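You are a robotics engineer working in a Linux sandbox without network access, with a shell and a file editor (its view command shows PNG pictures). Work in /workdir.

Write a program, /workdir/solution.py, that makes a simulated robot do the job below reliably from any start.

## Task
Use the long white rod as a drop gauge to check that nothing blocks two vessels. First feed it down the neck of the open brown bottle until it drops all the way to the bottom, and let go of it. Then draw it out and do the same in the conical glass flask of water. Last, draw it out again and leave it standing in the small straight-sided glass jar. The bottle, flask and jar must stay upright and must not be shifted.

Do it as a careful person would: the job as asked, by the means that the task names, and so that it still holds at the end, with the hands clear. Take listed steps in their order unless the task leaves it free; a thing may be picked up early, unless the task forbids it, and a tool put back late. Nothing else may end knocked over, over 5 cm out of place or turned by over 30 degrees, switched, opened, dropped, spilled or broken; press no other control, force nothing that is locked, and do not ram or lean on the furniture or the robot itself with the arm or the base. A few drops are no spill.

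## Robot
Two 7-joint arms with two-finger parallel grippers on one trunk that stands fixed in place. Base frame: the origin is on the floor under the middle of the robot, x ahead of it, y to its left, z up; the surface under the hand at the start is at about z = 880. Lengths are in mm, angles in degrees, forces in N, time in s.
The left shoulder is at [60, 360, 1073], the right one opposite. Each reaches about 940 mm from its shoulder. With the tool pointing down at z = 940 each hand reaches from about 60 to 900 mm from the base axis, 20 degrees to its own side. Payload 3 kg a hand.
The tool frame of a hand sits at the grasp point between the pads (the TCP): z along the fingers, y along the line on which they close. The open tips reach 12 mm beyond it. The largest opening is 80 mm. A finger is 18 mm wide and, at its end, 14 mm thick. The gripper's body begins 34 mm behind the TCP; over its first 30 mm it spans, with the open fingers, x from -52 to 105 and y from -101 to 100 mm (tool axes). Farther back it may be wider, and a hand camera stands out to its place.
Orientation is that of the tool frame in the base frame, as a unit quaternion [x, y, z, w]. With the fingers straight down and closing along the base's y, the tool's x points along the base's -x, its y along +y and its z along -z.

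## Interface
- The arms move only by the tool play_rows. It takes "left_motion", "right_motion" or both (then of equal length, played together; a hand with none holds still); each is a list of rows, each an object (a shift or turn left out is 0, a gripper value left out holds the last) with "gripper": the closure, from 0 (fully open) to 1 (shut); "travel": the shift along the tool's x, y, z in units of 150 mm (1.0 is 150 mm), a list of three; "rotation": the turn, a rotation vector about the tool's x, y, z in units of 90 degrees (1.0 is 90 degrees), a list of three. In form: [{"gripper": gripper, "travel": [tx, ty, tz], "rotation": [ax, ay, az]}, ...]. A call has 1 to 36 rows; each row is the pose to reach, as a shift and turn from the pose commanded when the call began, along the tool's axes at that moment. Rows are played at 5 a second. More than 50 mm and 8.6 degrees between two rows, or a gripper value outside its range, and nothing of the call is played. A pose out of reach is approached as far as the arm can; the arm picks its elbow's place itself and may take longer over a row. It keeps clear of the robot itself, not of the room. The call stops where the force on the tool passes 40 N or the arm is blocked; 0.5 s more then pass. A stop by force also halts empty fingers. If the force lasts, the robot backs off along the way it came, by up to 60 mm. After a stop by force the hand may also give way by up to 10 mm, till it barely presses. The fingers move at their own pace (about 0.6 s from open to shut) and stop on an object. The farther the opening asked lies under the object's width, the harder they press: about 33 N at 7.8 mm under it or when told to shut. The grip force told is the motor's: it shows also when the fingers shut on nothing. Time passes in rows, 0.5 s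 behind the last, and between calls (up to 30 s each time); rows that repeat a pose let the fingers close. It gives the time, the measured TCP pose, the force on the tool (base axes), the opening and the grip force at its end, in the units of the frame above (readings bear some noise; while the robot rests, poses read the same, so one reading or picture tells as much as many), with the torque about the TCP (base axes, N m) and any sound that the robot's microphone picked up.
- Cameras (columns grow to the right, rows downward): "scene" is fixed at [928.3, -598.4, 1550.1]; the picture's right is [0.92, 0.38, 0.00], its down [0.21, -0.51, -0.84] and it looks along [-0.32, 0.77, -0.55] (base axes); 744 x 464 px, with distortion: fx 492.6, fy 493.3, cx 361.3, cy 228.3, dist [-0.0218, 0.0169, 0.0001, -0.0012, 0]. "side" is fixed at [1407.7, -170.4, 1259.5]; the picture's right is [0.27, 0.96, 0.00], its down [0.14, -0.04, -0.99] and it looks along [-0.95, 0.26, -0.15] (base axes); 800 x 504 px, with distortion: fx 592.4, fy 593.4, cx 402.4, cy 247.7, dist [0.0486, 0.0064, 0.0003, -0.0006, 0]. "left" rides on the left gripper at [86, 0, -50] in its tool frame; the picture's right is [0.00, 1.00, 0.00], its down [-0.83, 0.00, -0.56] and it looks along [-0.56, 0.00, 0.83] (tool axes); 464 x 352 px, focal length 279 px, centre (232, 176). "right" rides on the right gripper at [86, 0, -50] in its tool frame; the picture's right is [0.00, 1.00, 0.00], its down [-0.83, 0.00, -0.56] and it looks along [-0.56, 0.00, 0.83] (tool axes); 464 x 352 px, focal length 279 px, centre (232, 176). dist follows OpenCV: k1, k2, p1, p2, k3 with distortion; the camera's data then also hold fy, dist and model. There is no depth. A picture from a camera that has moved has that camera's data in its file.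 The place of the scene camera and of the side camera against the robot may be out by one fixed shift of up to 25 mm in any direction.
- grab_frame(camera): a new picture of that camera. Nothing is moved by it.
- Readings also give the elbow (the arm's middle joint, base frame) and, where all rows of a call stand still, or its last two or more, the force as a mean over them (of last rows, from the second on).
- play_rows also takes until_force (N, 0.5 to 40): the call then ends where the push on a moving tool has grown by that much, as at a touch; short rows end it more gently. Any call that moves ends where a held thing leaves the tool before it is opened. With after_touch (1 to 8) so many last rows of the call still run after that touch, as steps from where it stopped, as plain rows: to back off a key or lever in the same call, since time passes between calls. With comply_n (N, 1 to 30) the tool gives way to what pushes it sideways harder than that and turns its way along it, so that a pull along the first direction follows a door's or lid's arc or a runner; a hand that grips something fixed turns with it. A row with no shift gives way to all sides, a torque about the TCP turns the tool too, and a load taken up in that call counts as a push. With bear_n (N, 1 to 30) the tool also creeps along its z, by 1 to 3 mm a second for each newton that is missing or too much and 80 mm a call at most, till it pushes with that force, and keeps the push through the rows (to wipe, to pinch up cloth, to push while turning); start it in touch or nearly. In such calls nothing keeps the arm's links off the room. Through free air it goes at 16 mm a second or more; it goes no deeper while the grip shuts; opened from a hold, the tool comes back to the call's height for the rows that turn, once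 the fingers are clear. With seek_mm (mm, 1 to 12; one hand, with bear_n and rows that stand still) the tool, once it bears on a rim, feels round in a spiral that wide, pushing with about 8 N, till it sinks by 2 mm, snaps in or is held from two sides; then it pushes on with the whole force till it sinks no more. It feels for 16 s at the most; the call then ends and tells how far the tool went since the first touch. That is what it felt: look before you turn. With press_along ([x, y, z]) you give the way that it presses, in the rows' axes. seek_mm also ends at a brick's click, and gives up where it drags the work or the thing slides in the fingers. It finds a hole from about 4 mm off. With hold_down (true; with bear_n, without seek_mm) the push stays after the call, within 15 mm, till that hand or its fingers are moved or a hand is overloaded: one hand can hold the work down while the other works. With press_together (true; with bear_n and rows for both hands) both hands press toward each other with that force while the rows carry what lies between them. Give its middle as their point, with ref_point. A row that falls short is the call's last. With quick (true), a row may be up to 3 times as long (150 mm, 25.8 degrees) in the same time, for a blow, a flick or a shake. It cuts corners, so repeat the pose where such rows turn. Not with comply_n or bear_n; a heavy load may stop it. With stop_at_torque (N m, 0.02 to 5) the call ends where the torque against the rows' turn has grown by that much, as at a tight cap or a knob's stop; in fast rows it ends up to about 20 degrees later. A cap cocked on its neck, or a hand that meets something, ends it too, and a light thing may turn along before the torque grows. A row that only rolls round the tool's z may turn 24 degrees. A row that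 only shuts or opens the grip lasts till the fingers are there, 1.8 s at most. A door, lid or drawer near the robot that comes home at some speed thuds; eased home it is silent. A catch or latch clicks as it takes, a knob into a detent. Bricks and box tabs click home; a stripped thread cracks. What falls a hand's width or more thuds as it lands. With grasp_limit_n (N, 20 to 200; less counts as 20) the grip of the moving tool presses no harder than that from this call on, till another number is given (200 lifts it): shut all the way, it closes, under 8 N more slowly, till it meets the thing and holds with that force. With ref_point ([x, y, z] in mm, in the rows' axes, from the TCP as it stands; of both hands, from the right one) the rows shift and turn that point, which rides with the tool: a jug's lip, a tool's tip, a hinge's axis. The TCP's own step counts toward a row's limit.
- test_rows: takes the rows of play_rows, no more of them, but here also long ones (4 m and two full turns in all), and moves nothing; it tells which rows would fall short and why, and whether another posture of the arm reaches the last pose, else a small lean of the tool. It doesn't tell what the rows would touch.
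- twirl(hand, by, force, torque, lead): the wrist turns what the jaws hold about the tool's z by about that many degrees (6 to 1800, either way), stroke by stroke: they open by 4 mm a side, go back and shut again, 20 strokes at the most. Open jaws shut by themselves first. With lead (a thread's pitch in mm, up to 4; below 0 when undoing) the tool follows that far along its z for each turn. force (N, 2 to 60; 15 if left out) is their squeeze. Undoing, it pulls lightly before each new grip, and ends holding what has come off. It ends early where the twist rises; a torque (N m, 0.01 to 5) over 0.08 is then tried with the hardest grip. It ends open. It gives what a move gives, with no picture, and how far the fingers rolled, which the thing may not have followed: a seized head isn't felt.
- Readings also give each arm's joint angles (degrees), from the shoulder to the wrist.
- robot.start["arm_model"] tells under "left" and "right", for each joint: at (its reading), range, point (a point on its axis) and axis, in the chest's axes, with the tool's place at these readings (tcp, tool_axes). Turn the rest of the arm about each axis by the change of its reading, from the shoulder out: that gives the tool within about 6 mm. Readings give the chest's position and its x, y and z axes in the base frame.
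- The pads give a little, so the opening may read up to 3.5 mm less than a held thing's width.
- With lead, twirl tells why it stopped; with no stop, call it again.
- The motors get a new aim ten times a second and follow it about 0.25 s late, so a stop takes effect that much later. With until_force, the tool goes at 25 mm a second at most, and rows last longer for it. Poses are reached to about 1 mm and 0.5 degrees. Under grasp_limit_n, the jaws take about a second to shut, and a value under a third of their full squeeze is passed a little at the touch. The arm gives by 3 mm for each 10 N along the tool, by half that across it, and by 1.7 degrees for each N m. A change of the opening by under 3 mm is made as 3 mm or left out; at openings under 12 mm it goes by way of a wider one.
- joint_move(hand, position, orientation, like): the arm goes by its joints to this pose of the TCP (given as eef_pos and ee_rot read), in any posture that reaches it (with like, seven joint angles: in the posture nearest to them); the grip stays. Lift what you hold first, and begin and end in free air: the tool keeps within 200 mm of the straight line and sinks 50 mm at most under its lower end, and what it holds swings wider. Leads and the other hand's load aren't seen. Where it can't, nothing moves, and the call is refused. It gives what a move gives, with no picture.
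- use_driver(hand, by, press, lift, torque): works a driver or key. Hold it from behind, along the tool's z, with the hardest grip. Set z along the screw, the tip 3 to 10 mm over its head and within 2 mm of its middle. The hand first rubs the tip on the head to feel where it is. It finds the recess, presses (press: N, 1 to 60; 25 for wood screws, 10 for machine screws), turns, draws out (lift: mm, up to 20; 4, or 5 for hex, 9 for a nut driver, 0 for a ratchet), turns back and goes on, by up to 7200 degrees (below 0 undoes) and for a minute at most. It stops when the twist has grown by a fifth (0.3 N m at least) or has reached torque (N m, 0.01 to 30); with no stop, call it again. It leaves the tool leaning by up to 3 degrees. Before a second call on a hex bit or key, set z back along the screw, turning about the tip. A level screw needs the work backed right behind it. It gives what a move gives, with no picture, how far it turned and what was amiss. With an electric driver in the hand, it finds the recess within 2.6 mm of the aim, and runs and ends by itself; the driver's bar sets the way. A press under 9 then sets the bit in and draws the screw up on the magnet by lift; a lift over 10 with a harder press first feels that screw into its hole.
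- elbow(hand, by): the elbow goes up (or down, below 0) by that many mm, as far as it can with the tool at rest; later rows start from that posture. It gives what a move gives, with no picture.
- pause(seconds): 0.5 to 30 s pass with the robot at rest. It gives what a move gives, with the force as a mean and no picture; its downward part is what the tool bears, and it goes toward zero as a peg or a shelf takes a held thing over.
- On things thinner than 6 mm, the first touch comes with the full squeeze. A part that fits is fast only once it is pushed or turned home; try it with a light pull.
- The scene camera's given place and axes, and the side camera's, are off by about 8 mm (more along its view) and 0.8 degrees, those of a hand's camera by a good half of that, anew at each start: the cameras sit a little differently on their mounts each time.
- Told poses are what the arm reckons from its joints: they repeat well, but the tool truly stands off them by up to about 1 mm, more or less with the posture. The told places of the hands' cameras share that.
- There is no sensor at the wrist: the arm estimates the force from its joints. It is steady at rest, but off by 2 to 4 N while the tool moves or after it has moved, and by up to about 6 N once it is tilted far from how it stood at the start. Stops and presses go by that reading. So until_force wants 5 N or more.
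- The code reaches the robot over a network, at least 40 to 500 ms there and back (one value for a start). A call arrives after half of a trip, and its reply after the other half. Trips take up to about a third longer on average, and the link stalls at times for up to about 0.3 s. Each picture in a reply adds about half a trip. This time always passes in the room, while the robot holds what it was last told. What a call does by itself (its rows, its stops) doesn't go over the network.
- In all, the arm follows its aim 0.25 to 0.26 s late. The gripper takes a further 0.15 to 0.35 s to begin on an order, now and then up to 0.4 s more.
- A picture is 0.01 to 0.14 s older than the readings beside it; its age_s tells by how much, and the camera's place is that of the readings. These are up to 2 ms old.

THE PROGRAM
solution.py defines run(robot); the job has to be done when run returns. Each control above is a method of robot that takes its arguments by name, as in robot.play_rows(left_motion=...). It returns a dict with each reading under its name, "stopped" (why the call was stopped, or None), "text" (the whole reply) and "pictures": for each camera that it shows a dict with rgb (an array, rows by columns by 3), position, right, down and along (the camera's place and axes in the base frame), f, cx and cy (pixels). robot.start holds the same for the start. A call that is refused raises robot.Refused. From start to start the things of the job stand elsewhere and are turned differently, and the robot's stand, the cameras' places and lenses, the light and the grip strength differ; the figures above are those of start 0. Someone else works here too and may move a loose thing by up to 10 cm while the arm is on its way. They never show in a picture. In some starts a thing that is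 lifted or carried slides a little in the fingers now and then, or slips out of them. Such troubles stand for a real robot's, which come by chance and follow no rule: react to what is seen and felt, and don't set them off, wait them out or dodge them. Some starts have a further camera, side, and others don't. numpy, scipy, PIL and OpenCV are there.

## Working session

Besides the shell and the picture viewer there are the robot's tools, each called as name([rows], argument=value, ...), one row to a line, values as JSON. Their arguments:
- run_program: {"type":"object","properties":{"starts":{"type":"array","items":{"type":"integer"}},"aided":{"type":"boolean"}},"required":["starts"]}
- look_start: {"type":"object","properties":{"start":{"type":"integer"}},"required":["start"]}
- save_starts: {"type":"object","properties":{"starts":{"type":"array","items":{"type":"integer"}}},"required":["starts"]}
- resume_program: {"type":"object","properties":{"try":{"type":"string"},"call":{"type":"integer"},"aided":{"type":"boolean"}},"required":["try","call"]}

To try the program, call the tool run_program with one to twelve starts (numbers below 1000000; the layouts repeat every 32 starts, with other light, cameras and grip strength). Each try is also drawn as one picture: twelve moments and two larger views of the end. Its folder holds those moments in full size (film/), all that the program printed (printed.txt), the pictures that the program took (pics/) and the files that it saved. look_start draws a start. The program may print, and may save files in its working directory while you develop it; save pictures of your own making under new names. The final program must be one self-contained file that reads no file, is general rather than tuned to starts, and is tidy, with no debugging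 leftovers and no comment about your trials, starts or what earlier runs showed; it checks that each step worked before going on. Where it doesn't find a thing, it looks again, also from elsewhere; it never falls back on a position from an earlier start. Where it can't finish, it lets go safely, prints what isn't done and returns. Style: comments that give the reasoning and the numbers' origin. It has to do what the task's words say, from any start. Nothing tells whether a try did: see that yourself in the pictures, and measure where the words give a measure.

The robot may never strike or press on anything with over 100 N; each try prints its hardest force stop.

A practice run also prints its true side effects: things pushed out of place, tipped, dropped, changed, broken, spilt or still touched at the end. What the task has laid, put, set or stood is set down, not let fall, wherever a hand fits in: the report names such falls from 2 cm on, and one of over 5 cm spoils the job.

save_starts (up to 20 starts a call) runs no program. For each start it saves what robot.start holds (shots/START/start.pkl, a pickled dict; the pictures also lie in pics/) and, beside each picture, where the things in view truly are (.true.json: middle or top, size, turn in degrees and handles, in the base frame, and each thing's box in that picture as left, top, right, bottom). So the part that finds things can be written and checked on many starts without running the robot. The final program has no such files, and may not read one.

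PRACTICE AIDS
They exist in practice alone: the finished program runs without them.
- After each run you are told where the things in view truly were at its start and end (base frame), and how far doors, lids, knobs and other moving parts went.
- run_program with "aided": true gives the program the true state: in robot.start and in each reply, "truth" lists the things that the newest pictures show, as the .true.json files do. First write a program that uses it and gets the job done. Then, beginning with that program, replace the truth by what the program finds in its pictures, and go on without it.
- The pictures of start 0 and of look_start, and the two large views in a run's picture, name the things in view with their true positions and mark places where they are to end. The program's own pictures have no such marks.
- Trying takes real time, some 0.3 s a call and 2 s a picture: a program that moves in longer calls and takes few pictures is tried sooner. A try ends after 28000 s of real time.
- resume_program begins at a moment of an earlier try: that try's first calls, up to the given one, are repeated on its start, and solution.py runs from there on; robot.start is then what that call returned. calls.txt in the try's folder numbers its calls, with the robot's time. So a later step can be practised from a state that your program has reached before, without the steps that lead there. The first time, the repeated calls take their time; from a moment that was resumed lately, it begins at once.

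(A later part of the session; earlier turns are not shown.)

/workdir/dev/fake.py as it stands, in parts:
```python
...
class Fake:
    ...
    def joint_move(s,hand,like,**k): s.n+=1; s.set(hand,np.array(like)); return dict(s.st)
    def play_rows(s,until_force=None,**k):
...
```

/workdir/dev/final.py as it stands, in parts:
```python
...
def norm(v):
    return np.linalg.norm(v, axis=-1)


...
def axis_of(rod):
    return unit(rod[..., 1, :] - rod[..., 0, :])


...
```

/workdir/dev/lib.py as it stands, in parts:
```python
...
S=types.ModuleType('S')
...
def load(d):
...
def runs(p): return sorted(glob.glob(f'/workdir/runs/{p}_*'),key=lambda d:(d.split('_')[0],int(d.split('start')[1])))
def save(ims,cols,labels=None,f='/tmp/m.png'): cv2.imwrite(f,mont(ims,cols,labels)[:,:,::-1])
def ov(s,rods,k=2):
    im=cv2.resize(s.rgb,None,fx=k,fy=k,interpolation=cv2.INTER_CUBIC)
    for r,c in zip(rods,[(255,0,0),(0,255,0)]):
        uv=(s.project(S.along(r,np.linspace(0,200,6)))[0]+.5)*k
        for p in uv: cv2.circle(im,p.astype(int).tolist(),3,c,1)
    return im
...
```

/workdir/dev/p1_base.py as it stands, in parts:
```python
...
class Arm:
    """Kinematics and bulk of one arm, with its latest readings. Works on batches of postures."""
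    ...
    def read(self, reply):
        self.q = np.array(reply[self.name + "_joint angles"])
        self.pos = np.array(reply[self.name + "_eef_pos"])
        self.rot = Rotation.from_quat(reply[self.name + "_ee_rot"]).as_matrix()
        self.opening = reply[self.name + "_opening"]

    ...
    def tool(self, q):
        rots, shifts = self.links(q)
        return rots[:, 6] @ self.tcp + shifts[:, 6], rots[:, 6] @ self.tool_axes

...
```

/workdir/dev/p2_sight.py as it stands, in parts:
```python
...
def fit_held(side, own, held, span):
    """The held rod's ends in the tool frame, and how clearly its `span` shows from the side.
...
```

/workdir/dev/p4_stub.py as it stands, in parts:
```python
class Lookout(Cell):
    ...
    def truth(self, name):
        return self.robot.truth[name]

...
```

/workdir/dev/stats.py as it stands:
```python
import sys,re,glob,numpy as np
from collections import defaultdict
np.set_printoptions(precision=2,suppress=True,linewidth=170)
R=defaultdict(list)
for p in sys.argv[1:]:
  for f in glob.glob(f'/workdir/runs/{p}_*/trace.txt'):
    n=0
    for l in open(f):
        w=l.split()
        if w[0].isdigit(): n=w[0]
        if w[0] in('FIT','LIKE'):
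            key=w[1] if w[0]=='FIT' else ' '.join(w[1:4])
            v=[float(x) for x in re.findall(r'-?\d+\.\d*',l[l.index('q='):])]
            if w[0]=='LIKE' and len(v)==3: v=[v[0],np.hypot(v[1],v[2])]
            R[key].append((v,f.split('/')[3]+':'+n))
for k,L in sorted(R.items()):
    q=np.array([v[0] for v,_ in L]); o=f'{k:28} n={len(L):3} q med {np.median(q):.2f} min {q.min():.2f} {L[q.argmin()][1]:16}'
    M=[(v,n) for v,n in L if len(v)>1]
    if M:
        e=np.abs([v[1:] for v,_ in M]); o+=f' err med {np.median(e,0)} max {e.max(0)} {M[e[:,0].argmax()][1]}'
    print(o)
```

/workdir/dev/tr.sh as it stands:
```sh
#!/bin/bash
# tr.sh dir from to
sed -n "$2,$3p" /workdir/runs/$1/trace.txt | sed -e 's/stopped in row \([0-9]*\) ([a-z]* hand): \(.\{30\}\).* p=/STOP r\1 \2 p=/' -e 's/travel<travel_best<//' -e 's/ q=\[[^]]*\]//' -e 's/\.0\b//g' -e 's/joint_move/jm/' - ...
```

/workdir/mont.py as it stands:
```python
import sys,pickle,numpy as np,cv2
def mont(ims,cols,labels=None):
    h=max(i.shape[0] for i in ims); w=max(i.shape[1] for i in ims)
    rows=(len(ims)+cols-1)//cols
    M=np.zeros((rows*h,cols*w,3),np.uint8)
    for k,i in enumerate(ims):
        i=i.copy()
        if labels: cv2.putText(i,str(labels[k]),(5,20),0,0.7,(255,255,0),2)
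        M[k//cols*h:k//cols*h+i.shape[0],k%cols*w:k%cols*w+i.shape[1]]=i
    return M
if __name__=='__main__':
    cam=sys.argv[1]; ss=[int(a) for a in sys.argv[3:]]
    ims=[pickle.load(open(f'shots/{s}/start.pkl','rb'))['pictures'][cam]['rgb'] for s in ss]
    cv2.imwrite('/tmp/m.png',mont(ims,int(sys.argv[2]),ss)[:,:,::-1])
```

```bash
cd /workdir/dev && ./tr.sh 009_start13 30 110; echo; grep -n MOVED ../runs/009_start11/trace.txt | cut -c1-30; ./tr.sh 009_start11 88 108
```

```text
24 36.8 gf right snap<look<look_twice<locate<find_vessel<find_missing  ROD [620, 53, 884] -30 90
   LIKE jar locate p=2 q=0.32 err=[-1.  0.]
   LIKE jar locate p=0.5 q=0.45 err=[-1. -1.]
25 40.9 jm left look<look_twice<find_rod<find_missing  p=[684.8, 355.9, 1175.1] F=[0.5, -0.3, -1.7] o=80 g=0.1 ROD [620, 53, 884] -30 90
26 42.7 jm left look<look_twice<find_rod<find_missing  p=[583.2, 186.7, 1086.6] F=[0.8, -0.4, -0.8] o=80 g=0 ROD [620, 53, 884] -30 90
27 42.7 gf left snap<look<look_twice<find_rod<find_missing  ROD [620, 53, 884] -30 90
28 46.6 jm left look<look_twice<find_rod<find_missing  p=[483.3, 55.1, 1086.2] F=[0.5, 0.9, -0.5] o=80 g=0.1 ROD [620, 53, 884] -30 90
29 46.6 gf left snap<look<look_twice<find_rod<find_missing  ROD [620, 53, 884] -30 90
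   FIT lying q=0.85 lat=0.2 along=-0.2 dtilt=-0
30 50.5 jm left park<pick_up  p=[391.1, 480.9, 1338.7] F=[0.4, 1.5, -0.1] o=80 g=0.1 ROD [620, 53, 884] -30 90
31 52.6 pr right jaws<pick_up  p=[426.5, -271.3, 1129.1] F=[-1.9, 0, -0.5] o=35.5 g=0.1 ROD [620, 53, 884] -30 90
32 55.9 jm right pick_up  p=[644.9, 97.1, 1077.2] F=[-0.5, -1.8, 1.1] o=35.5 g=0 ROD [620, 53, 884] -30 90
33 61.5 pr right glide<pick_up  p=[644.8, 96.8, 961.8] F=[-0.3, -2.5, -1.2] o=35.5 g=0.1 ROD [620, 53, 884] -30 90
34 61.5 gf right snap<pick_up  ROD [620, 53, 884] -30 90
   FIT lying q=0.81 lat=0.7 along=5.8 dtilt=-0
35 65.1 pr right glide<pick_up  p=[641.5, 91.5, 898.9] F=[-0.7, 0, 0.5] o=35.5 g=0.1 ROD [620, 53, 884] -30 90
36 68.4 pr right glide<shift<pick_up STOP r13 the force on the tool changed  p=[641, 91.3, 892] F=[-0.6, -0.6, 0.9] o=35.5 g=0 ROD [620, 53, 884] -30 90
37 69.5 pr right glide<shift<pick_up  p=[641.3, 91.2, 892.9] F=[-1.6, -0.2, 1.2] o=35.5 g=0.1 ROD [620, 53, 884] -30 90
38 71.6 pr right jaws<grip<pick_up  p=[641.3, 91.3, 892.8] F=[-1.5, 0, 1.2] o=6.3 g=45 ROD [619, 54, 884] -30 90
39 75.1 pr right glide<shift<pick_up  p=[640.9, 91.4, 1078.3] F=[-1.2, -0.8, 0.6] o=6.3 g=44.9 ROD [619, 54, 1069] -30 90 inhand_err=[-6.3 -0.2  0.5]
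40 81.1 jm right pass_over  p=[614.8, -42.2, 1095.9] F=[-0.3, -2.5, 0.9] o=6.3 g=45.1 ROD [599, 0, 1096] -160 78 inhand_err=[-5.4 -0.1  0.2]
41 84.7 jm left look<pass_over  p=[660, 113.7, 1232.7] F=[0.7, -0.3, -1.9] o=80 g=0.1 ROD [599, 0, 1096] -160 78 inhand_err=[-5.7 -0.2  0.5]
42 84.7 gf left snap<look<pass_over  ROD [599, 0, 1096] -160 78
43 84.7 gf right snap<see_held<pass_over  ROD [599, 0, 1096] -160 78
   FIT held_pass_over q=0.81 lat=1.7 along=-5.7 dtilt=0.2
44 87.5 pr left jaws<pass_over  p=[659.9, 113.9, 1232.9] F=[0.6, -0.5, -1.9] o=36.5 g=0 ROD [599, 0, 1096] -160 78 inhand_err=[ 2.2  0.8 -1.5]
45 92.8 jm left pass_over  p=[536.7, 156, 1227.5] F=[0.7, -1, 0.2] o=36.5 g=0.1 ROD [599, 0, 1096] -160 78 inhand_err=[ 2.3  1.1 -1.6]
46 94.6 jm left pass_over  p=[539.8, 86.4, 1137.6] F=[-0.9, 0.6, 0.8] o=36.5 g=0.1 ROD [599, 0, 1096] -160 78 inhand_err=[ 2.7  1.  -1.4]
47 97.5 pr left glide<pass_over  p=[573.8, 63.5, 1109] F=[0.5, -1.2, -1.2] o=36.5 g=0 ROD [599, 0, 1096] -160 78 inhand_err=[ 2.3  1.  -1.6]
48 99.8 pr left jaws<grip<pass_over  p=[574.2, 63.7, 1109.2] F=[0.9, -0.8, -0.6] o=8 g=45.4 ROD [599, 0, 1096] -159 79 inhand_err=[ 2.2  1.3 -1.7]
49 101.9 pr right jaws<let_go<pass_over  p=[614.5, -42, 1096] F=[-0.5, -2.5, 0] o=36.3 g=0.2 ROD [598, 0, 1095] -159 79 inhand_err=[-1.4  0.2 -2. ]
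50 103.8 pr right glide<shift<let_go<pass_over  p=[615.7, -52.4, 1145.3] F=[-2.3, -1.2, -0.1] o=36.3 g=0.1 ROD [599, 0, 1095] -159 79 inhand_err=[-1.6 -0.5 -1.4]
51 106.9 jm right park<pass_over  p=[390.7, -480.4, 1337.9] F=[-0.6, 0.5, -1.3] o=36.3 g=0.1 ROD [598, 0, 1095] -159 79 inhand_err=[-1.5  0.1 -2.1]
52 jm feed REFUSED it found no way there; nothing moved
53 jm feed REFUSED it found no way there; nothing moved
54 jm feed REFUSED it found no way there; nothing moved
55 jm feed REFUSED it found no way there; nothing moved
56 jm feed REFUSED it found no way there; nothing moved
57 jm feed REFUSED it found no way there; nothing moved
   PRINT Setback: the left arm finds no clear way.
58 jm feed REFUSED it found no way there; nothing moved
59 jm feed REFUSED it found no way there; nothing moved
60 jm feed REFUSED it found no way there; nothing moved
61 jm feed REFUSED it found no way there; nothing moved
62 jm feed REFUSED it found no way there; nothing moved
63 jm feed REFUSED it found no way there; nothing moved
   PRINT Setback: the left arm finds no clear way.
64 jm feed REFUSED it found no way there; nothing moved
65 jm feed REFUSED it found no way there; nothing moved
66 jm feed REFUSED it found no way there; nothing moved
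67 jm feed REFUSED it found no way there; nothing moved
68 jm feed REFUSED it found no way there; nothing moved
69 jm feed REFUSED it found no way there; nothing moved
   PRINT Setback: the left arm finds no clear way.
70 jm feed REFUSED it found no way there; nothing moved
71 jm feed REFUSED it found no way there; nothing moved
72 jm feed REFUSED it found no way there; nothing moved
73 jm feed REFUSED it found no way there; nothing moved
74 jm feed REFUSED it found no way there; nothing moved
75 jm feed REFUSED it found no way there; nothing moved
   PRINT Setback: the left arm finds no clear way.
76 jm feed REFUSED it found no way there; nothing moved
77 jm feed REFUSED it found no way there; nothing moved
78 jm feed REFUSED it found no way there; nothing moved
79 jm feed REFUSED it found no way there; nothing moved
80 jm feed REFUSED it found no way there; nothing moved
81 jm feed REFUSED it found no way there; nothing moved
   PRINT Setback: the left arm finds no clear way.
82 jm feed REFUSED it found no way there; nothing moved
83 jm feed REFUSED it found no way there; nothing moved
84 jm feed REFUSED it found no way there; nothing moved
85 jm feed REFUSED it found no way there; nothing moved
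86 jm feed REFUSED it found no way there; nothing moved
87 jm feed REFUSED it found no way there; nothing moved
   PRINT Setback: the left arm finds no clear way.
88 jm feed REFUSED it found no way there; nothing moved
89 jm feed REFUSED it found no way there; nothing moved
90 jm feed REFUSED it found no way there; nothing moved
91 jm feed REFUSED it found no way there; nothing moved
92 jm feed REFUSED it found no way there; nothing moved
93 jm feed REFUSED it found no way there; nothing moved

91:74 137.5 play_rows right ja
   FIT standing_bottle q=0.54 lat=1.6 along=-0.8 dtilt=-1
   LIKE bottle recheck p=0.7 q=0.64 err=[ 3.18 -1.56]
73 135.6 pr right glide<draw_out  p=[698.7, 239.2, 1055.6] F=[-0.1, -0.6, -1.6] o=36.3 g=0 ROD [702, 233, 985] -62 175
74 137.5 pr right jaws<grip<draw_out  p=[698.5, 239.2, 1055.8] F=[0.4, -0.9, -0.5] o=7.8 g=40.9 ROD [700, 234, 985] -60 176 MOVED lab bottle [709, 228, 948]->[707, 230, 948]
75 139.4 pr right glide<draw_out  p=[711.2, 228, 1060.4] F=[0.5, 0.3, -2.6] o=7.8 g=40.9 ROD [707, 227, 989] -60 178 inhand_err=[ 0.7  0.6 -2.1]
76 142.4 pr right glide<draw_out  p=[711.7, 227.4, 1146] F=[0.5, 0.4, -2] o=7.8 g=40.7 ROD [710, 227, 1075] -59 179 inhand_err=[-0.3  0.3 -1.2]
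77 142.4 gf left snap<draw_out  ROD [710, 227, 1075] -59 179
78 142.4 gf right snap<see_held<draw_out  ROD [710, 227, 1075] -59 180
   FIT held_draw_out q=0.89 lat=1.1 along=-0.9 dtilt=1.2
79 145.8 pr right glide<draw_out  p=[711.1, 229, 1235.7] F=[0.1, -0.5, -1.2] o=7.7 g=40.7 ROD [710, 227, 1165] -59 179 inhand_err=[-0.1  0.2 -2.2]
80 147.8 jm left park<feed  p=[390.6, 480.8, 1338.4] F=[-1.6, -1.8, -0.4] o=80 g=0 ROD [710, 227, 1164] -58 179 inhand_err=[ 0.6 -0.4 -1.9]
81 149.3 jm right feed  p=[877.9, -109.3, 1245.5] F=[1, -0.2, -0.6] o=7.7 g=41 ROD [877, -111, 1174] -68 179 inhand_err=[ 0.4 -0.4 -1.5]
82 152.2 jm left look<watch<feed  p=[736, 32.7, 1210.4] F=[-1.9, -0.1, 0.5] o=80 g=0.1 ROD [877, -110, 1174] -67 179 inhand_err=[-0.2 -0.6 -1.8]
83 152.2 gf left snap<look<watch<feed  ROD [877, -110, 1174] -67 179
   LIKE flask recheck p=0.7 q=0.41 err=[-1.33  0.37]
84 152.2 gf right snap<see_held<feed  ROD [877, -110, 1174] -67 179
   FIT held_feed q=0.87 lat=1.3 along=-1.1 dtilt=-0.1
85 159.1 pr right glide<feed  p=[877.5, -109.3, 1099.8] F=[0.4, -0.1, -0.8] o=7.7 g=41.2 ROD [875, -111, 1029] -66 180 inhand_err=[ 0.3  0.2 -2.6]
86 166.4 pr right glide<feed STOP r34 the force on the tool changed  p=[877.5, -109.7, 1055] F=[0.3, -0.9, -0.7] o=7.7 g=41 ROD [876, -111, 984] -66 180 inhand_err=[ 0.  -0.  -1.9]
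87 167.3 pr right glide<shift<feed  p=[878.1, -109.3, 1056.2] F=[0.5, 1.2, -2.7] o=7.7 g=41.2 ROD [876, -110, 985] -66 180 inhand_err=[ 0.7  1.3 -1.3]
88 168.5 pr right glide<feed  p=[871.2, -115.4, 1056.3] F=[1.9, -0.1, -2.2] o=7.7 g=40.7 ROD [872, -114, 985] -66 177 inhand_err=[ 0.6  1.  -1. ]
```

View /workdir/runs/009_start13/film.png

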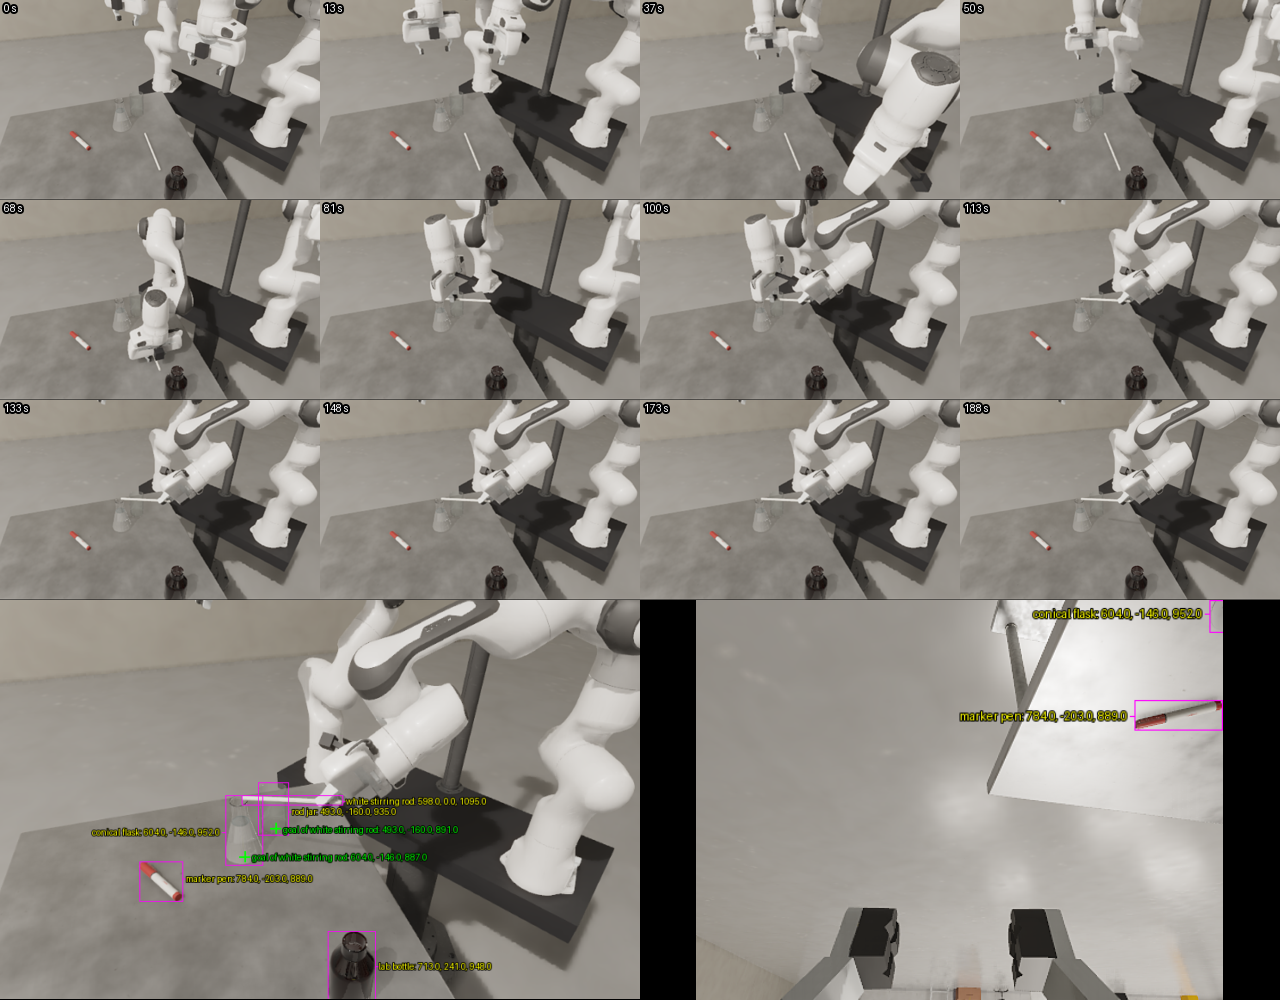

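```bash
cd /workdir/dev && export OMP_NUM_THREADS=1 OPENBLAS_NUM_THREADS=1; grep -E '^(4[1-9]|5[01]) ' ../runs/009_start13/trace.txt | grep -o '^[0-9]* [0-9.]* [a-z_]* [a-z]*\|q=\[[^]]*\]' | paste - - ; python - <<'E'
import pickle,numpy as np
np.set_printoptions(precision=1,suppress=True,linewidth=200)
L=pickle.load(open('/workdir/runs/009_start13/log.pkl','rb'))
print(L['start']['arm_model']['left']['range'])
for i in (44,45,51,52,53,54,55,56,130,131):
    e=L['log'][i]; print(i+1,e['name'],{k:np.round(v,2) if not isinstance(v,str) else v for k,v in e['kw'].items()})
print(L['log'][50]['rep']['text'])
print(L['log'][45]['rep']['text'])
E
grep -h REFUSED ../runs/00[5-9]_*/trace.txt | grep -v 'jm feed\|joint_move feed\|lay_down' | head; grep -c REFUSED ../runs/*/trace.txt | grep -v ':0'
```

```text
41 84.7 joint_move left	q=[13, 22, 4, 66, 20, 97, -102]
42 84.7 grab_frame left	43 84.7 grab_frame right
44 87.5 play_rows left	q=[13, 22, 4, 66, 20, 97, -102]
45 92.8 joint_move left	q=[15, -28, 11, 144, 46, 14, 71]
46 94.6 joint_move left	q=[38, -13, 3, 140, 72, -6, 50]
47 97.5 play_rows left	q=[48, -2, -8, 126, 104, -6, 17]
48 99.8 play_rows left	q=[48, -2, -7, 126, 105, -6, 16]
49 101.9 play_rows right	q=[25, 12, 2, 100, 12, 63, 91]
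50 103.8 play_rows right	q=[24, 10, 2, 96, 12, 70, 92]
51 106.9 joint_move right	q=[-19, -45, 0, 125, 0, 80, 0]
[[-164.0, 164.0], [-99.0, 99.0], [-164.0, 164.0], [6.0, 174.0], [-164.0, 164.0], [-33.0, 179.0], [-209.0, 119.0]]
45 joint_move {'hand': 'left', 'position': array([ 536.7,  156.2, 1227.3]), 'like': array([ 15.5, -28.2,  10.2, 143.4,  46.2,  13.9,  70.8]), 'orientation': array([-0.6,  0.7, -0.4,  0.1])}
46 joint_move {'hand': 'left', 'position': array([ 540. ,   86.2, 1137.9]), 'like': array([ 41. , -12.8,  -0.6, 140.8,  68.8,  -6.1,  52.7]), 'orientation': array([-0.6,  0.7, -0.4,  0.1])}
52 joint_move {'hand': 'left', 'position': array([ 651.1,  118.8, 1222.3]), 'like': array([ 29.8,  -6.1,  -4.6, 122.1,  58.5,  13.3,  -2.6]), 'orientation': array([-0.2,  0.9, -0.4,  0.3])}
53 joint_move {'hand': 'left', 'position': array([ 713.4,  240.9, 1235.3]), 'like': array([  3.3,   0.8,   3.6, 105.8,  31.6,  42.7, -51.1]), 'orientation': array([ 0.3,  0.9, -0.1,  0.3])}
54 joint_move {'hand': 'left', 'position': array([ 586. ,  190.1, 1262.7]), 'like': array([ 23.8, -23.2,  -4.6, 134.4,  43.3,  19. ,  13.6]), 'orientation': array([-0.2,  0.8, -0.4,  0.3])}
55 joint_move {'hand': 'left', 'position': array([ 713.3,  240.8, 1235.3]), 'like': array([  1.3,   4. ,   2.8,  99.8,  37.8,  54.9, -67.7]), 'orientation': array([ 0.4,  0.8, -0.2,  0.3])}
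56 joint_move {'hand': 'left', 'position': array([ 713.3,  240.8, 1235.3]), 'like': array([ -0.8,   8.9,   2.4,  91.6,  40.1,  68.3, -80.4]), 'orientation': array([ 0.5,  0.8, -0.2,  0.3])}
57 joint_move {'hand': 'left', 'position': array([ 702.3,   76. , 1282.6]), 'like': array([ 26.6,   2.4,  -2.6, 105.3,  30.2,  21.7,  35.2]), 'orientation': array([-0.3,  0.8, -0.4,  0.3])}
131 joint_move {'hand': 'left', 'position': array([ 579.5,   91.3, 1261.1]), 'like': array([ 38.4, -17.8, -10. , 130.2,  12.8,  17.3, -42.9]), 'orientation': array([ 0.5,  0.8, -0.1,  0.4])}
132 joint_move {'hand': 'left', 'position': array([ 580.9,  110. , 1103.8]), 'like': array([ 17.5,  -7.5,   5.8, 132.6,  59.6,  29.9,  96.7]), 'orientation': array([ 0.8, -0.5,  0.3,  0.2])}
clock: 106.9
left_eef_pos: [573.9, 63.5, 1108.8]
left_ee_rot: [-0.597, 0.659, -0.442, 0.117]
left_force: [-0.2, -1.7, -1.0]
left_wrist_torque: [0.21, -0.03, 0.45]
left_opening: 7.8
left_gripper_force: 45.0
left_joint angles: [47.7, -1.6, -7.4, 125.8, 105.1, -6.3, 16.2]
left_elbow: [117.1, 312.9, 1390.9]
right_eef_pos: [390.7, -480.4, 1337.9]
right_ee_rot: [0.171, 0.97, -0.031, 0.172]
right_force: [-0.6, 0.5, -1.3]
right_wrist_torque: [-0.27, -0.11, 0.26]
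right_opening: 36.3
right_gripper_force: 0.1
right_joint angles: [-19.3, -45.1, -0.3, 125.2, -0.4, 79.8, 0.4]
right_elbow: [-97.0, -305.9, 1354.0]
chest position: [-0.0, 0.1, 1073.1]
chest axes: [[1.0, -0.0001, 0.0], [0.0001, 1.0, 0.0], [0.0, 0.0, 1.0]]
clock: 94.6
left_eef_pos: [539.8, 86.4, 1137.6]
left_ee_rot: [-0.594, 0.662, -0.442, 0.115]
left_force: [-0.9, 0.6, 0.8]
left_wrist_torque: [0.18, 0.12, 0.22]
left_opening: 36.5
left_gripper_force: 0.1
left_joint angles: [37.5, -12.7, 2.8, 140.2, 72.1, -5.5, 49.7]
left_elbow: [66.2, 349.9, 1399.1]
right_eef_pos: [614.8, -42.4, 1096.1]
right_ee_rot: [0.565, 0.818, 0.083, -0.066]
right_force: [-1.7, -1.5, 0.2]
right_wrist_torque: [0.04, -0.02, 0.07]
right_opening: 6.3
right_gripper_force: 44.6
right_joint angles: [25.2, 12.3, 2.0, 100.4, 12.1, 63.0, 91.3]
right_elbow: [191.9, -295.1, 1363.8]
chest position: [0.1, 0.1, 1073.1]
chest axes: [[1.0, -0.0001, -0.0001], [0.0001, 1.0, -0.0001], [0.0001, 0.0001, 1.0]]
93 joint_move travel<travel_best<feed REFUSED it found no way there; nothing moved
94 joint_move travel<travel_best<feed REFUSED it found no way there; nothing moved
41 joint_move travel<travel_best<pass_over REFUSED it found no way there; nothing moved
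../runs/007_start0/trace.txt:2
../runs/007_start1/trace.txt:1
../runs/009_start13/trace.txt:144
```

```bash
cd /workdir/dev && for r in 007_start0 007_start1; do n=$(grep -n REFUSED ../runs/$r/trace.txt | head -1 | cut -d: -f1); sed -n "$((n-5)),$((n+4))p" ../runs/$r/trace.txt | cut -c1-250; echo; done
cat > /workdir/solution.py <<'E'
import numpy as np
from scipy.spatial.transform import Rotation as R
def run(robot):
    s=robot.start
    p=np.array(s['left_eef_pos']); o=s['left_ee_rot']; q=s['left_joint angles']
    print(p,q)
    def jm(p,o,like=None,tag=''):
        try:
            r=robot.joint_move(hand='left',position=list(map(float,p)),orientation=list(o),**({'like':like} if like is not None else {}))
            print(tag,'ok',r['left_eef_pos'],r['left_joint angles'],r['stopped']); return True
        except robot.Refused as e:
            print(tag,'REF',e); return False
    if jm(p+[0,0,5],o,q,'up5'): return
    if jm(p+[0,0,40],o,q,'up40'): return
    if jm(p+[0,0,120],o,q,'up120'): return
    for k in range(6):
        rot=R.from_quat(o)
        t=rot.inv().apply([0,0,15])/150
        r=robot.play_rows(left_motion=[{'travel':(t*f).tolist()} for f in (0.5,1)])
        print(r['left_eef_pos'],r['left_joint angles'],r['stopped'])
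        if jm([651.1,118.8,1222.3],R.from_quat([-0.2,0.9,-0.4,0.3]).as_quat().tolist(),[29.8,-6.1,-4.6,122.1,58.5,13.3,-2.6],'goal'): return
E
```

```text
88 164.9 play_rows right jaws<grip<pass_over  p=[544.0, -31.5, 1052.1] F=[2.8, -0.9, -1.4] o=7.7 g=33.1 q=[11, 31, 6, 90, 53, 106, 87] ROD [522.0, 32.0, 1079.0] 11.0 112 inhand_err=[-0.3 -0.2  0.1]
89 167.1 play_rows left jaws<pass_over  p=[499.0, 94.8, 1106.5] F=[-2.8, 1.8, 0.2] o=35.8 g=0.1 q=[48, -19, -8, 149, 64, -1, 51] ROD [521.0, 32.0, 1080.0] 12.0 112 inhand_err=[ 0.6 -0.   0.4]
90 168.8 play_rows left glide<shift<pass_over  p=[470.6, 119.9, 1139.3] F=[-2.3, 0.2, 0.2] o=35.8 g=0.0 q=[32, -30, 4, 155, 51, 7, 64] ROD [521.0, 32.0, 1080.0] 12.0 112 inhand_err=[ 0.7 -0.   0.4]
91 171.2 joint_move left travel<park<pass_over  p=[449.4, 306.6, 1339.3] F=[-2.7, 1.4, -0.5] o=35.8 g=0.0 q=[3, -47, -2, 133, 21, 61, 34] ROD [521.0, 32.0, 1080.0] 12.0 112 inhand_err=[ 0.6 -0.   0.2]
92 172.9 joint_move left travel<park<pass_over  p=[391.0, 480.6, 1338.1] F=[0.4, 1.4, 1.0] o=35.8 g=0.0 q=[-19, -45, 0, 125, 0, 80, 0] ROD [521.0, 32.0, 1080.0] 12.0 112 inhand_err=[ 0.5 -0.1  0.3]
93 joint_move travel<travel_best<feed REFUSED it found no way there; nothing moved
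94 joint_move travel<travel_best<feed REFUSED it found no way there; nothing moved
95 176.8 joint_move right travel<travel_best<feed  p=[684.5, -159.6, 1237.0] F=[0.2, 0.1, -1.4] o=7.7 g=33.2 q=[-7, 22, 16, 71, 36, 93, 24] ROD [623.0, -122.0, 1223.0] 170.0 78 inhand_err=[ 1.5  0.7 -0.1]
96 179.5 joint_move right travel<travel_best<feed  p=[896.7, -143.1, 1222.3] F=[-0.9, -1.7, 0.9] o=7.7 g=33.2 q=[-6, 44, 31, 56, 12, 40, -42] ROD [899.0, -141.0, 1150.0] -166.0 3 inhand_err=[ 0.3 -0.2 -0.3]
97 182.4 joint_move left travel<travel_best<look<check_held<feed  p=[711.5, 51.6, 1151.7] F=[-2.9, 0.4, -0.8] o=35.8 g=0.1 q=[20, 12, 4, 105, 28, 27, -41] ROD [899.0, -141.0, 1150.0] -166.0 3 inhand_err=[ 0.3 -0.3 -0.2]

36 70.4 play_rows right glide<pick_up  p=[635.7, 128.6, 898.4] F=[-0.6, 1.2, -1.1] o=36.1 g=0.0 q=[40, 49, 1, 70, -1, 61, -19] ROD [620.0, 103.0, 884.0] -30.0 90
37 73.5 play_rows right glide<shift<pick_up stopped in row 11 (right hand): the force on the tool changed by as much as was asked; the commanded pose now lies on the row's line, as far along as the tool got p=[635.8, 128.9, 892.1] F=[0.0, -0.2, 1.3] 
38 74.9 play_rows right glide<shift<pick_up  p=[635.6, 128.6, 892.9] F=[0.2, 0.2, 0.2] o=36.1 g=0.0 q=[40, 49, 1, 71, -1, 60, -19] ROD [620.0, 103.0, 884.0] -30.0 90
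39 77.5 play_rows right jaws<grip<pick_up  p=[635.6, 128.6, 892.8] F=[-0.5, -0.3, 2.2] o=6.5 g=28.5 q=[40, 49, 1, 71, -1, 60, -19] ROD [620.0, 103.0, 884.0] -30.0 90
40 80.9 play_rows right glide<shift<pick_up  p=[635.5, 128.4, 1052.8] F=[-0.9, 0.9, -0.7] o=6.5 g=29.0 q=[39, 42, 2, 58, -1, 79, -19] ROD [619.0, 103.0, 1044.0] -30.0 90 inhand_err=[ 0.3  1.6 -0. ]
41 joint_move travel<travel_best<pass_over REFUSED it found no way there; nothing moved
42 87.2 joint_move right travel<travel_best<pass_over  p=[650.2, 14.4, 1102.8] F=[0.8, 0.8, 0.0] o=6.5 g=29.0 q=[34, 11, 1, 118, 26, 3, 76] ROD [641.0, 45.0, 1102.0] -162.0 80 inhand_err=[ 0.8  0.1 -0.1]
43 91.0 joint_move left travel<travel_best<look<check_held<pass_over  p=[661.1, 103.0, 1275.1] F=[0.0, 0.9, -1.2] o=80.1 g=0.1 q=[21, 22, 6, 58, -6, 99, -110] ROD [642.0, 45.0, 1102.0] -162.0 80 inhand_err=[0.5 0.4 0.7]
44 91.0 grab_frame left grab<look<check_held<pass_over  ROD [642.0, 45.0, 1102.0] -162.0 80
45 91.0 grab_frame right grab<check_held<pass_over  ROD [642.0, 45.0, 1102.0] -162.0 80
```

resume_program(try="009_start13", call=51, aided=true)

```text
start 13: the program ran to its end; ended at 108 s after 1 calls; force stops 0; side effects: stir rod is still touched; picture: runs/010_start13/film.png
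truly, at the start (base frame, mm): white stirring rod middle [620.0, 53.0, 884.0], turned -30.0 degrees; lab bottle middle [713.0, 241.0, 948.0], turned -38.0 degrees; conical flask middle [604.0, -146.0, 952.0], turned 180.0 degrees; rod jar middle [493.0, -160.0, 935.0], turned 123.0 degrees
truly, at the end (base frame, mm): white stirring rod middle [599.0, 0.0, 1100.0], turned -159.0 degrees; lab bottle middle [713.0, 241.0, 948.0], turned -38.0 degrees; conical flask middle [604.0, -146.0, 952.0], turned 180.0 degrees; rod jar middle [493.0, -160.0, 935.0], turned 123.0 degrees; marker pen middle [784.0, -203.0, 889.0], turned -90.0 degrees
truly, parts that move: yellow spray bottle trigger turns from 0 (shut) to 20 (open) degrees: -0 at the start, -0 to -0 on the way, -0 at the end
[ 573.9   63.1 1108.8] [47.7, -1.6, -7.4, 125.8, 105.1, -6.3, 16.2]
up5 ok [573.9, 63.4, 1114.0] [48.2, -2.3, -7.5, 127.1, 98.8, -6.5, 22.7] None
```

```bash
cd /workdir/dev && cat p1_base.py > /workdir/solution.py && cat >> /workdir/solution.py <<'E'
def run(robot):
    import pickle
    np.set_printoptions(precision=0,suppress=True,linewidth=200)
    L=pickle.load(open('/workdir/runs/009_start13/log.pkl','rb'))
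    arm=Arm('left',L['start']); arm.read(robot.start)
    held=L['log'][50]['state']['held']
    q0=arm.q.copy()
    def jm(q,tag=''):
        pos,rot=arm.tool(q[None])
        sh=np.linspace(0,1,9)[:,None]; P,Rr=arm.tool(arm.q+sh*(q-arm.q)); tip=P+Rr@held[1]
        try:
            r=robot.joint_move(hand='left',position=pos[0].tolist(),orientation=Rotation.from_matrix(rot[0]).as_quat().tolist(),like=q.tolist())
            arm.read(r)
            print(tag,'ok',pos[0],q,arm.q,'tip',tip[-1],tip[:,2].min().round()); return True
        except robot.Refused as e:
            print(tag,'REF',pos[0],q,'tip',tip[-1],tip[:,2].min().round(),e); return False
    for i in (51,52,53):
        goal=np.array(L['log'][i]['kw']['like'])
        for f in (1,0.7,0.5,0.3,0.15):
            if jm(q0+f*(goal-q0),f'{i} {f}'):
                if not jm(q0,'  back'): return
                break
E
```

```text
(no output)
```

resume_program(try="009_start13", call=51, aided=true)

```text
start 13: the program ran to its end; ended at 114 s after 9 calls; force stops 0; side effects: stir rod is still touched; picture: runs/011_start13/film.png
truly, at the start (base frame, mm): white stirring rod middle [620.0, 53.0, 884.0], turned -30.0 degrees; lab bottle middle [713.0, 241.0, 948.0], turned -38.0 degrees; conical flask middle [604.0, -146.0, 952.0], turned 180.0 degrees; rod jar middle [493.0, -160.0, 935.0], turned 123.0 degrees
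truly, at the end (base frame, mm): white stirring rod middle [652.0, 20.0, 1147.0], turned 173.0 degrees; lab bottle middle [713.0, 241.0, 948.0], turned -38.0 degrees; conical flask middle [604.0, -146.0, 952.0], turned 180.0 degrees; rod jar middle [493.0, -160.0, 935.0], turned 123.0 degrees; marker pen middle [784.0, -203.0, 889.0], turned -90.0 degrees
51 1 REF [ 651.  119. 1222.] [ 30.  -6.  -5. 122.  58.  13.  -3.] tip [ 654.  -11. 1110.] 1074.0 it found no way there; nothing moved
51 0.7 REF [ 638.   97. 1197.] [ 35.  -5.  -5. 123.  72.   7.   3.] tip [ 651.  -53. 1114.] 1074.0 it found no way there; nothing moved
51 0.5 ok [ 625.   86. 1175.] [ 39.  -4.  -6. 124.  82.   3.   7.] [ 44.  -4. -10. 124.  81.   3.   7.] tip [ 649.  -72. 1110.] 1074.0
  back ok [ 574.   64. 1109.] [ 48.  -2.  -7. 126. 105.  -6.  16.] [ 47.  -2.  -6. 126. 105.  -6.  17.] tip [ 634.  -93. 1074.] 1074.0
52 1 REF [ 713.  241. 1235.] [  3.   1.   4. 106.  32.  43. -51.] tip [ 713.  241. 1063.] 1063.0 it found no way there; nothing moved
52 0.7 REF [ 700.  149. 1228.] [ 17.   0.   0. 112.  54.  28. -31.] tip [ 691.   64. 1079.] 1074.0 it found no way there; nothing moved
52 0.5 REF [ 679.  109. 1210.] [ 26.  -0.  -2. 116.  68.  18. -17.] tip [ 674.  -20. 1095.] 1074.0 it found no way there; nothing moved
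52 0.3 ok [ 648.   82. 1178.] [ 34.  -1.  -4. 120.  83.   8.  -4.] [ 42.  -1. -11. 120.  84.   8.  -5.] tip [ 659.  -72. 1103.] 1074.0
  back REF [ 574.   64. 1109.] [ 48.  -2.  -7. 126. 105.  -6.  16.] tip [ 634.  -93. 1074.] 1074.0 it found no way there; nothing moved
```

```bash
cd /workdir/dev && cat p1_base.py > /workdir/solution.py && cat >> /workdir/solution.py <<'E'
def run(robot):
    import pickle
    np.set_printoptions(precision=0,suppress=True,linewidth=200)
    L=pickle.load(open('/workdir/runs/009_start13/log.pkl','rb'))
    arm=Arm('left',L['start']); arm.read(robot.start)
    held=L['log'][50]['state']['held']
    q0=arm.q.copy()
    def jm(q,tag=''):
        pos,rot=arm.tool(q[None])
        sh=np.linspace(0,1,9)[:,None]; P,Rr=arm.tool(arm.q+sh*(q-arm.q)); tip=P+Rr@held[1]
        try:
            r=robot.joint_move(hand='left',position=pos[0].tolist(),orientation=Rotation.from_matrix(rot[0]).as_quat().tolist(),like=q.tolist())
            arm.read(r)
            print(tag,'ok',pos[0],q,arm.q,'tip',tip[-1],tip[:,2].min().round()); return True
        except robot.Refused as e:
            print(tag,'REF',pos[0],q,'tip',tip[-1],tip[:,2].min().round()); return False
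    goal=np.array(L['log'][52]['kw']['like'])
    for k in range(8):
        if jm(goal,f'try{k}'): break
        t=arm.rot.T@np.array([0,0,12.])/150
        arm.read(robot.play_rows(left_motion=[{'travel':(t*f).tolist()} for f in (0.5,1)])); print(arm.pos,arm.q)
E
```

```text
(no output)
```

resume_program(try="009_start13", call=51, aided=true)

```text
start 13: the program ran to its end; ended at 114 s after 5 calls; force stops 0; side effects: stir rod is still touched; picture: runs/012_start13/film.png
truly, at the start (base frame, mm): white stirring rod middle [620.0, 53.0, 884.0], turned -30.0 degrees; lab bottle middle [713.0, 241.0, 948.0], turned -38.0 degrees; conical flask middle [604.0, -146.0, 952.0], turned 180.0 degrees; rod jar middle [493.0, -160.0, 935.0], turned 123.0 degrees
truly, at the end (base frame, mm): white stirring rod middle [712.0, 242.0, 1165.0], turned 98.0 degrees; lab bottle middle [713.0, 241.0, 948.0], turned -38.0 degrees; conical flask middle [604.0, -146.0, 952.0], turned 180.0 degrees; rod jar middle [493.0, -160.0, 935.0], turned 123.0 degrees
try0 REF [ 713.  241. 1235.] [  3.   1.   4. 106.  32.  43. -51.] tip [ 713.  241. 1063.] 1063.0
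[ 574.   64. 1122.] [ 48.  -3.  -8. 130.  88.  -7.  34.]
try1 REF [ 713.  241. 1235.] [  3.   1.   4. 106.  32.  43. -51.] tip [ 713.  241. 1063.] 1063.0
[ 574.   64. 1133.] [ 44.  -5.  -4. 133.  69.  -6.  52.]
try2 ok [ 713.  241. 1235.] [  3.   1.   4. 106.  32.  43. -51.] [ 19.   1. -12. 106.  32.  43. -51.] tip [ 713.  241. 1063.] 1059.0
```

```bash
cd /workdir/dev && export OMP_NUM_THREADS=1 OPENBLAS_NUM_THREADS=1; cat lib.py; python - <<'E'
import pickle,numpy as np,cv2
L=pickle.load(open('/workdir/runs/008_start5/log.pkl','rb'))
a=L['log'][202]['rep']['pictures']['right']['rgb']; b=L['log'][203]['rep']['pictures']['left']['rgb']
im=np.hstack([a,b]); im=cv2.resize(im,None,fx=1.6,fy=1.6,interpolation=cv2.INTER_CUBIC)
cv2.imwrite('/tmp/m.png',im[...,::-1])
E
```

```text
import sys,pickle,glob,os,time,types,copy,numpy as np,cv2
sys.path[:0]=['/workdir','/workdir/dev']
from mont import mont
S=types.ModuleType('S')
for p in('p1_base','p2_sight'): exec(compile(open(f'/workdir/dev/{p}.py').read(),p,'exec'),S.__dict__)
np.set_printoptions(precision=2,suppress=True,linewidth=170)
Z=S.Z; unit=S.unit; norm=S.norm
NAMES=("lab bottle","conical flask","rod jar")
def load(d):
    D=pickle.load(open(d+'/log.pkl','rb')); st=D['start']; log=[e for e in D['log'] if e['rep'] is not None]
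    arms={h:S.Arm(h,st) for h in('left','right')}
    for h in arms: arms[h].camera_error=log[-1]['state']['cam'][h]
    T0=dict(log[min(40,len(log)-1)]['truth']); T0.update({t['name']:t for t in st.get('truth',[])})
    shots=[]
    for n,e in enumerate(D['log']):
        if e['name']=='grab_frame':
            for h,(p,r,q,o) in e['state']['arms'].items(): arms[h].pos,arms[h].rot,arms[h].q,arms[h].opening=p,r,q,o
            h=e['kw']['camera']; pic=e['rep']['pictures'][h]
            s=S.Shot(arms[h],pic,arms['left' if h=='right' else 'right']); s.tag=e['where']; s.truth={**T0,**e['truth']}; s.state=e['state']; s.rgb=pic['rgb']; s.n=n+1; s.run=os.path.basename(d)
            s.feet=[np.array(s.truth[k]['centre'][:2]+[880.]) for k in NAMES] if all(k in s.truth for k in NAMES) else None; shots.append(s)
    return arms,shots
def runs(p): return sorted(glob.glob(f'/workdir/runs/{p}_*'),key=lambda d:(d.split('_')[0],int(d.split('start')[1])))
def save(ims,cols,labels=None,f='/tmp/m.png'): cv2.imwrite(f,mont(ims,cols,labels)[:,:,::-1])
def ov(s,rods,k=2):
    im=cv2.resize(s.rgb,None,fx=k,fy=k,interpolation=cv2.INTER_CUBIC)
    for r,c in zip(rods,[(255,0,0),(0,255,0)]):
        uv=(s.project(S.along(r,np.linspace(0,200,6)))[0]+.5)*k
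        for p in uv: cv2.circle(im,p.astype(int).tolist(),3,c,1)
    return im
def crop(s,im,p,w=440,h=500):
    k=im.shape[1]/464; uv=s.project(p)[0]*k; x0=int(np.clip(uv[0]-w/2,0,im.shape[1]-w)); y0=int(np.clip(uv[1]-h/2,0,im.shape[0]-h)); return im[y0:y0+h,x0:x0+w]
```

View /tmp/m.png

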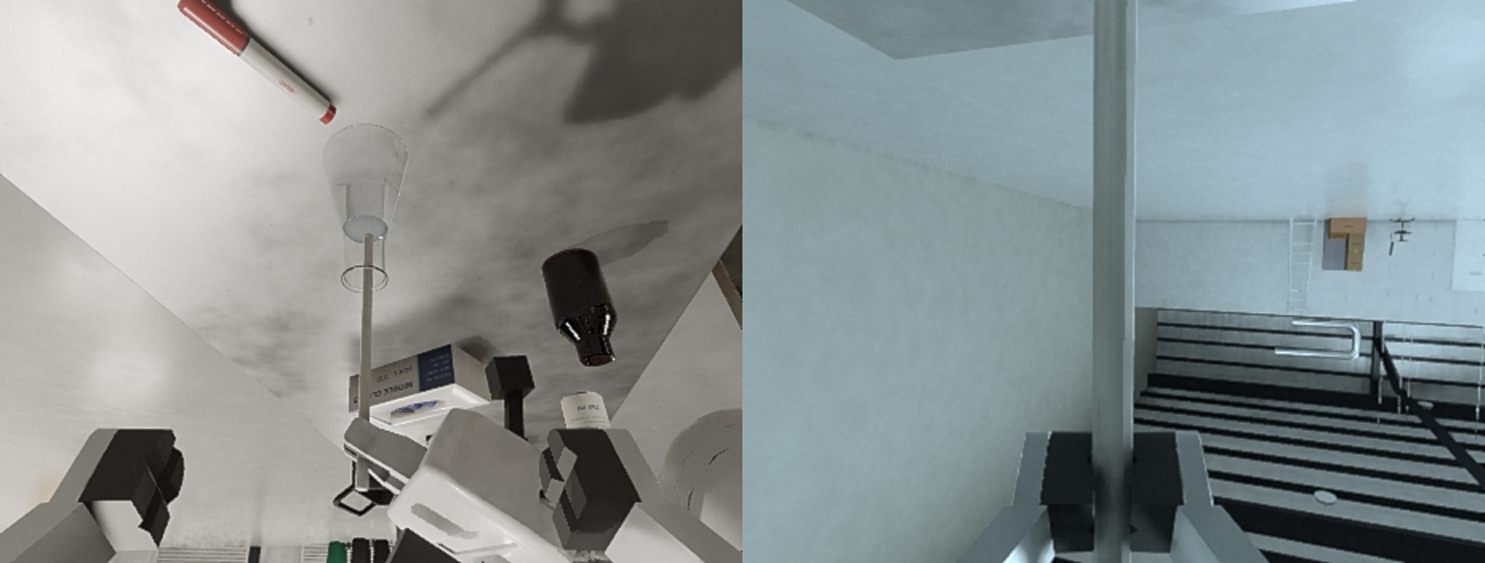

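```bash
cd /workdir/dev && export OMP_NUM_THREADS=1 OPENBLAS_NUM_THREADS=1; python stats.py 009; cat > a.py <<'E'
from lib import *
ims=[]
for d in runs('008')+runs('009'):
    arms,shots=load(d)
    for i,s in enumerate(shots):
        if s.tag.startswith('snap<see_held<draw_out'):
            side=shots[i-1]; t=s.truth['white stirring rod']; out=[]
            for L in (133,200):
                h,q=S.fit_held(side,s,s.state['held'],(0,L)); rod=s.pos+h@s.rot.T
                c=np.array(t['centre'])-rod.mean(0); a=S.axis_of(rod); al=c@a
                out.append(f"q={q:.2f} lat={norm(c-al*a):.1f} al={al:.0f} dtilt={np.degrees(np.arccos(abs(a[2])))-min(t['tilt'],180-t['tilt']):.1f}")
                if s.run=='008_start5' and s.n==204: ims.append(ov(side,[rod,s.pos+s.state['held']@s.rot.T]))
            print(s.run,s.n,*out,sep='   ')
save(ims,2)
E
python a.py
```

```text
bottle locate p=0.5          n=  6 q med 0.65 min 0.58 009_start14:16   err med [1.37] max [2.03] 009_start11:16
bottle locate p=2            n=  6 q med 0.50 min 0.46 009_start14:16   err med [1.64] max [3.1] 009_start11:16
bottle recheck p=0.7         n= 10 q med 0.59 min 0.53 009_start14:75   err med [2.31] max [3.54] 009_start11:72
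flask find_vessel p=5        n=  6 q med 0.18 min 0.18 009_start16:16   err med [1.21] max [4.12] 009_start16:16
flask locate p=0.5           n=  6 q med 0.42 min 0.38 009_start16:20   err med [1.21] max [2.06] 009_start10:20
flask locate p=2             n=  6 q med 0.33 min 0.26 009_start16:20   err med [1.] max [2.24] 009_start11:20
flask recheck p=0.7          n= 10 q med 0.38 min 0.33 009_start11:99   err med [1.37] max [4.64] 009_start14:102
held_draw_out                n= 10 q med 0.66 min 0.50 009_start14:81   err med [1.05 0.45 0.4 ] max [1.6 0.9 1.6] 009_start11:105
held_feed                    n= 15 q med 0.71 min 0.51 009_start16:56   err med [1.  0.7 0.4] max [2.  1.8 1.3] 009_start11:111
held_pass_over               n=  6 q med 0.85 min 0.64 009_start16:42   err med [1.2  4.45 0.2 ] max [1.7 8.8 0.5] 009_start13:43
jar find_vessel p=5          n=  6 q med 0.26 min 0.22 009_start10:20   err med [2.24] max [3.16] 009_start11:20
jar locate p=0.5             n=  6 q med 0.40 min 0.34 009_start11:25   err med [1.21] max [2.5] 009_start11:25
jar locate p=2               n=  6 q med 0.32 min 0.27 009_start11:25   err med [1.] max [1.41] 009_start11:25
jar recheck p=0.7            n=  5 q med 0.48 min 0.39 009_start11:110  err med [1.4] max [2.8] 009_start11:110
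lying                        n= 12 q med 0.84 min 0.79 009_start11:29   err med [0.65 2.6  0.  ] max [4.6 8.2 0. ] 009_start10:28
standing_bottle              n= 10 q med 0.53 min 0.32 009_start17:71   err med [1.75 0.85 0.65] max [4.1 1.4 1.5] 009_start17:63
standing_flask               n= 10 q med 0.48 min 0.45 009_start16:102  err med [1.6  0.1  0.65] max [3.7 0.7 1.1] 009_start11:99
standing_jar                 n=  5 q med 0.53 min 0.49 009_start16:124  err med [1.2 0.2 0.7] max [1.5 0.9 1.9] 009_start11:119
008_start0   82   q=0.69 lat=1.6 al=29 dtilt=0.6   q=0.56 lat=1.3 al=29 dtilt=0.1
008_start0   126   q=0.59 lat=0.9 al=-0 dtilt=0.4   q=0.62 lat=0.9 al=-0 dtilt=0.4
008_start5   176   q=0.91 lat=1.1 al=-2 dtilt=-0.2   q=0.72 lat=1.1 al=-2 dtilt=-0.2
008_start5   204   q=0.54 lat=1.3 al=1 dtilt=0.4   q=0.67 lat=1.3 al=1 dtilt=0.5
008_start12   80   q=0.57 lat=2.9 al=-0 dtilt=-0.2   q=0.46 lat=3.0 al=-0 dtilt=-0.1
008_start12   111   q=0.60 lat=1.9 al=4 dtilt=0.1   q=0.68 lat=2.2 al=4 dtilt=-0.1
008_start18   112   q=0.86 lat=0.7 al=1 dtilt=-0.3   q=0.48 lat=0.8 al=1 dtilt=0.4
008_start18   145   q=0.74 lat=0.8 al=-0 dtilt=-0.2   q=0.78 lat=0.8 al=-0 dtilt=-0.3
009_start10   78   q=0.87 lat=1.4 al=-1 dtilt=0.1   q=0.66 lat=1.4 al=-1 dtilt=0.1
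009_start10   107   q=0.65 lat=1.3 al=-0 dtilt=0.2   q=0.59 lat=1.8 al=-0 dtilt=-0.4
009_start11   78   q=0.89 lat=1.1 al=-1 dtilt=1.2   q=0.76 lat=1.1 al=-1 dtilt=1.2
009_start11   105   q=0.76 lat=1.6 al=-1 dtilt=-0.5   q=0.61 lat=1.7 al=-1 dtilt=-0.4
009_start14   81   q=0.50 lat=1.6 al=-0 dtilt=1.6   q=0.41 lat=1.4 al=-0 dtilt=2.2
009_start14   108   q=0.55 lat=0.2 al=0 dtilt=-0.2   q=0.69 lat=0.2 al=0 dtilt=-0.3
009_start16   78   q=0.62 lat=0.9 al=-1 dtilt=0.9   q=0.47 lat=0.8 al=-1 dtilt=0.5
009_start16   108   q=0.66 lat=0.6 al=0 dtilt=0.5   q=0.51 lat=0.5 al=0 dtilt=0.6
009_start17   77   q=0.61 lat=1.0 al=-1 dtilt=0.1   q=0.55 lat=1.1 al=-1 dtilt=0.2
009_start17   104   q=0.69 lat=0.9 al=0 dtilt=-0.3   q=0.64 lat=0.9 al=0 dtilt=-0.2
```

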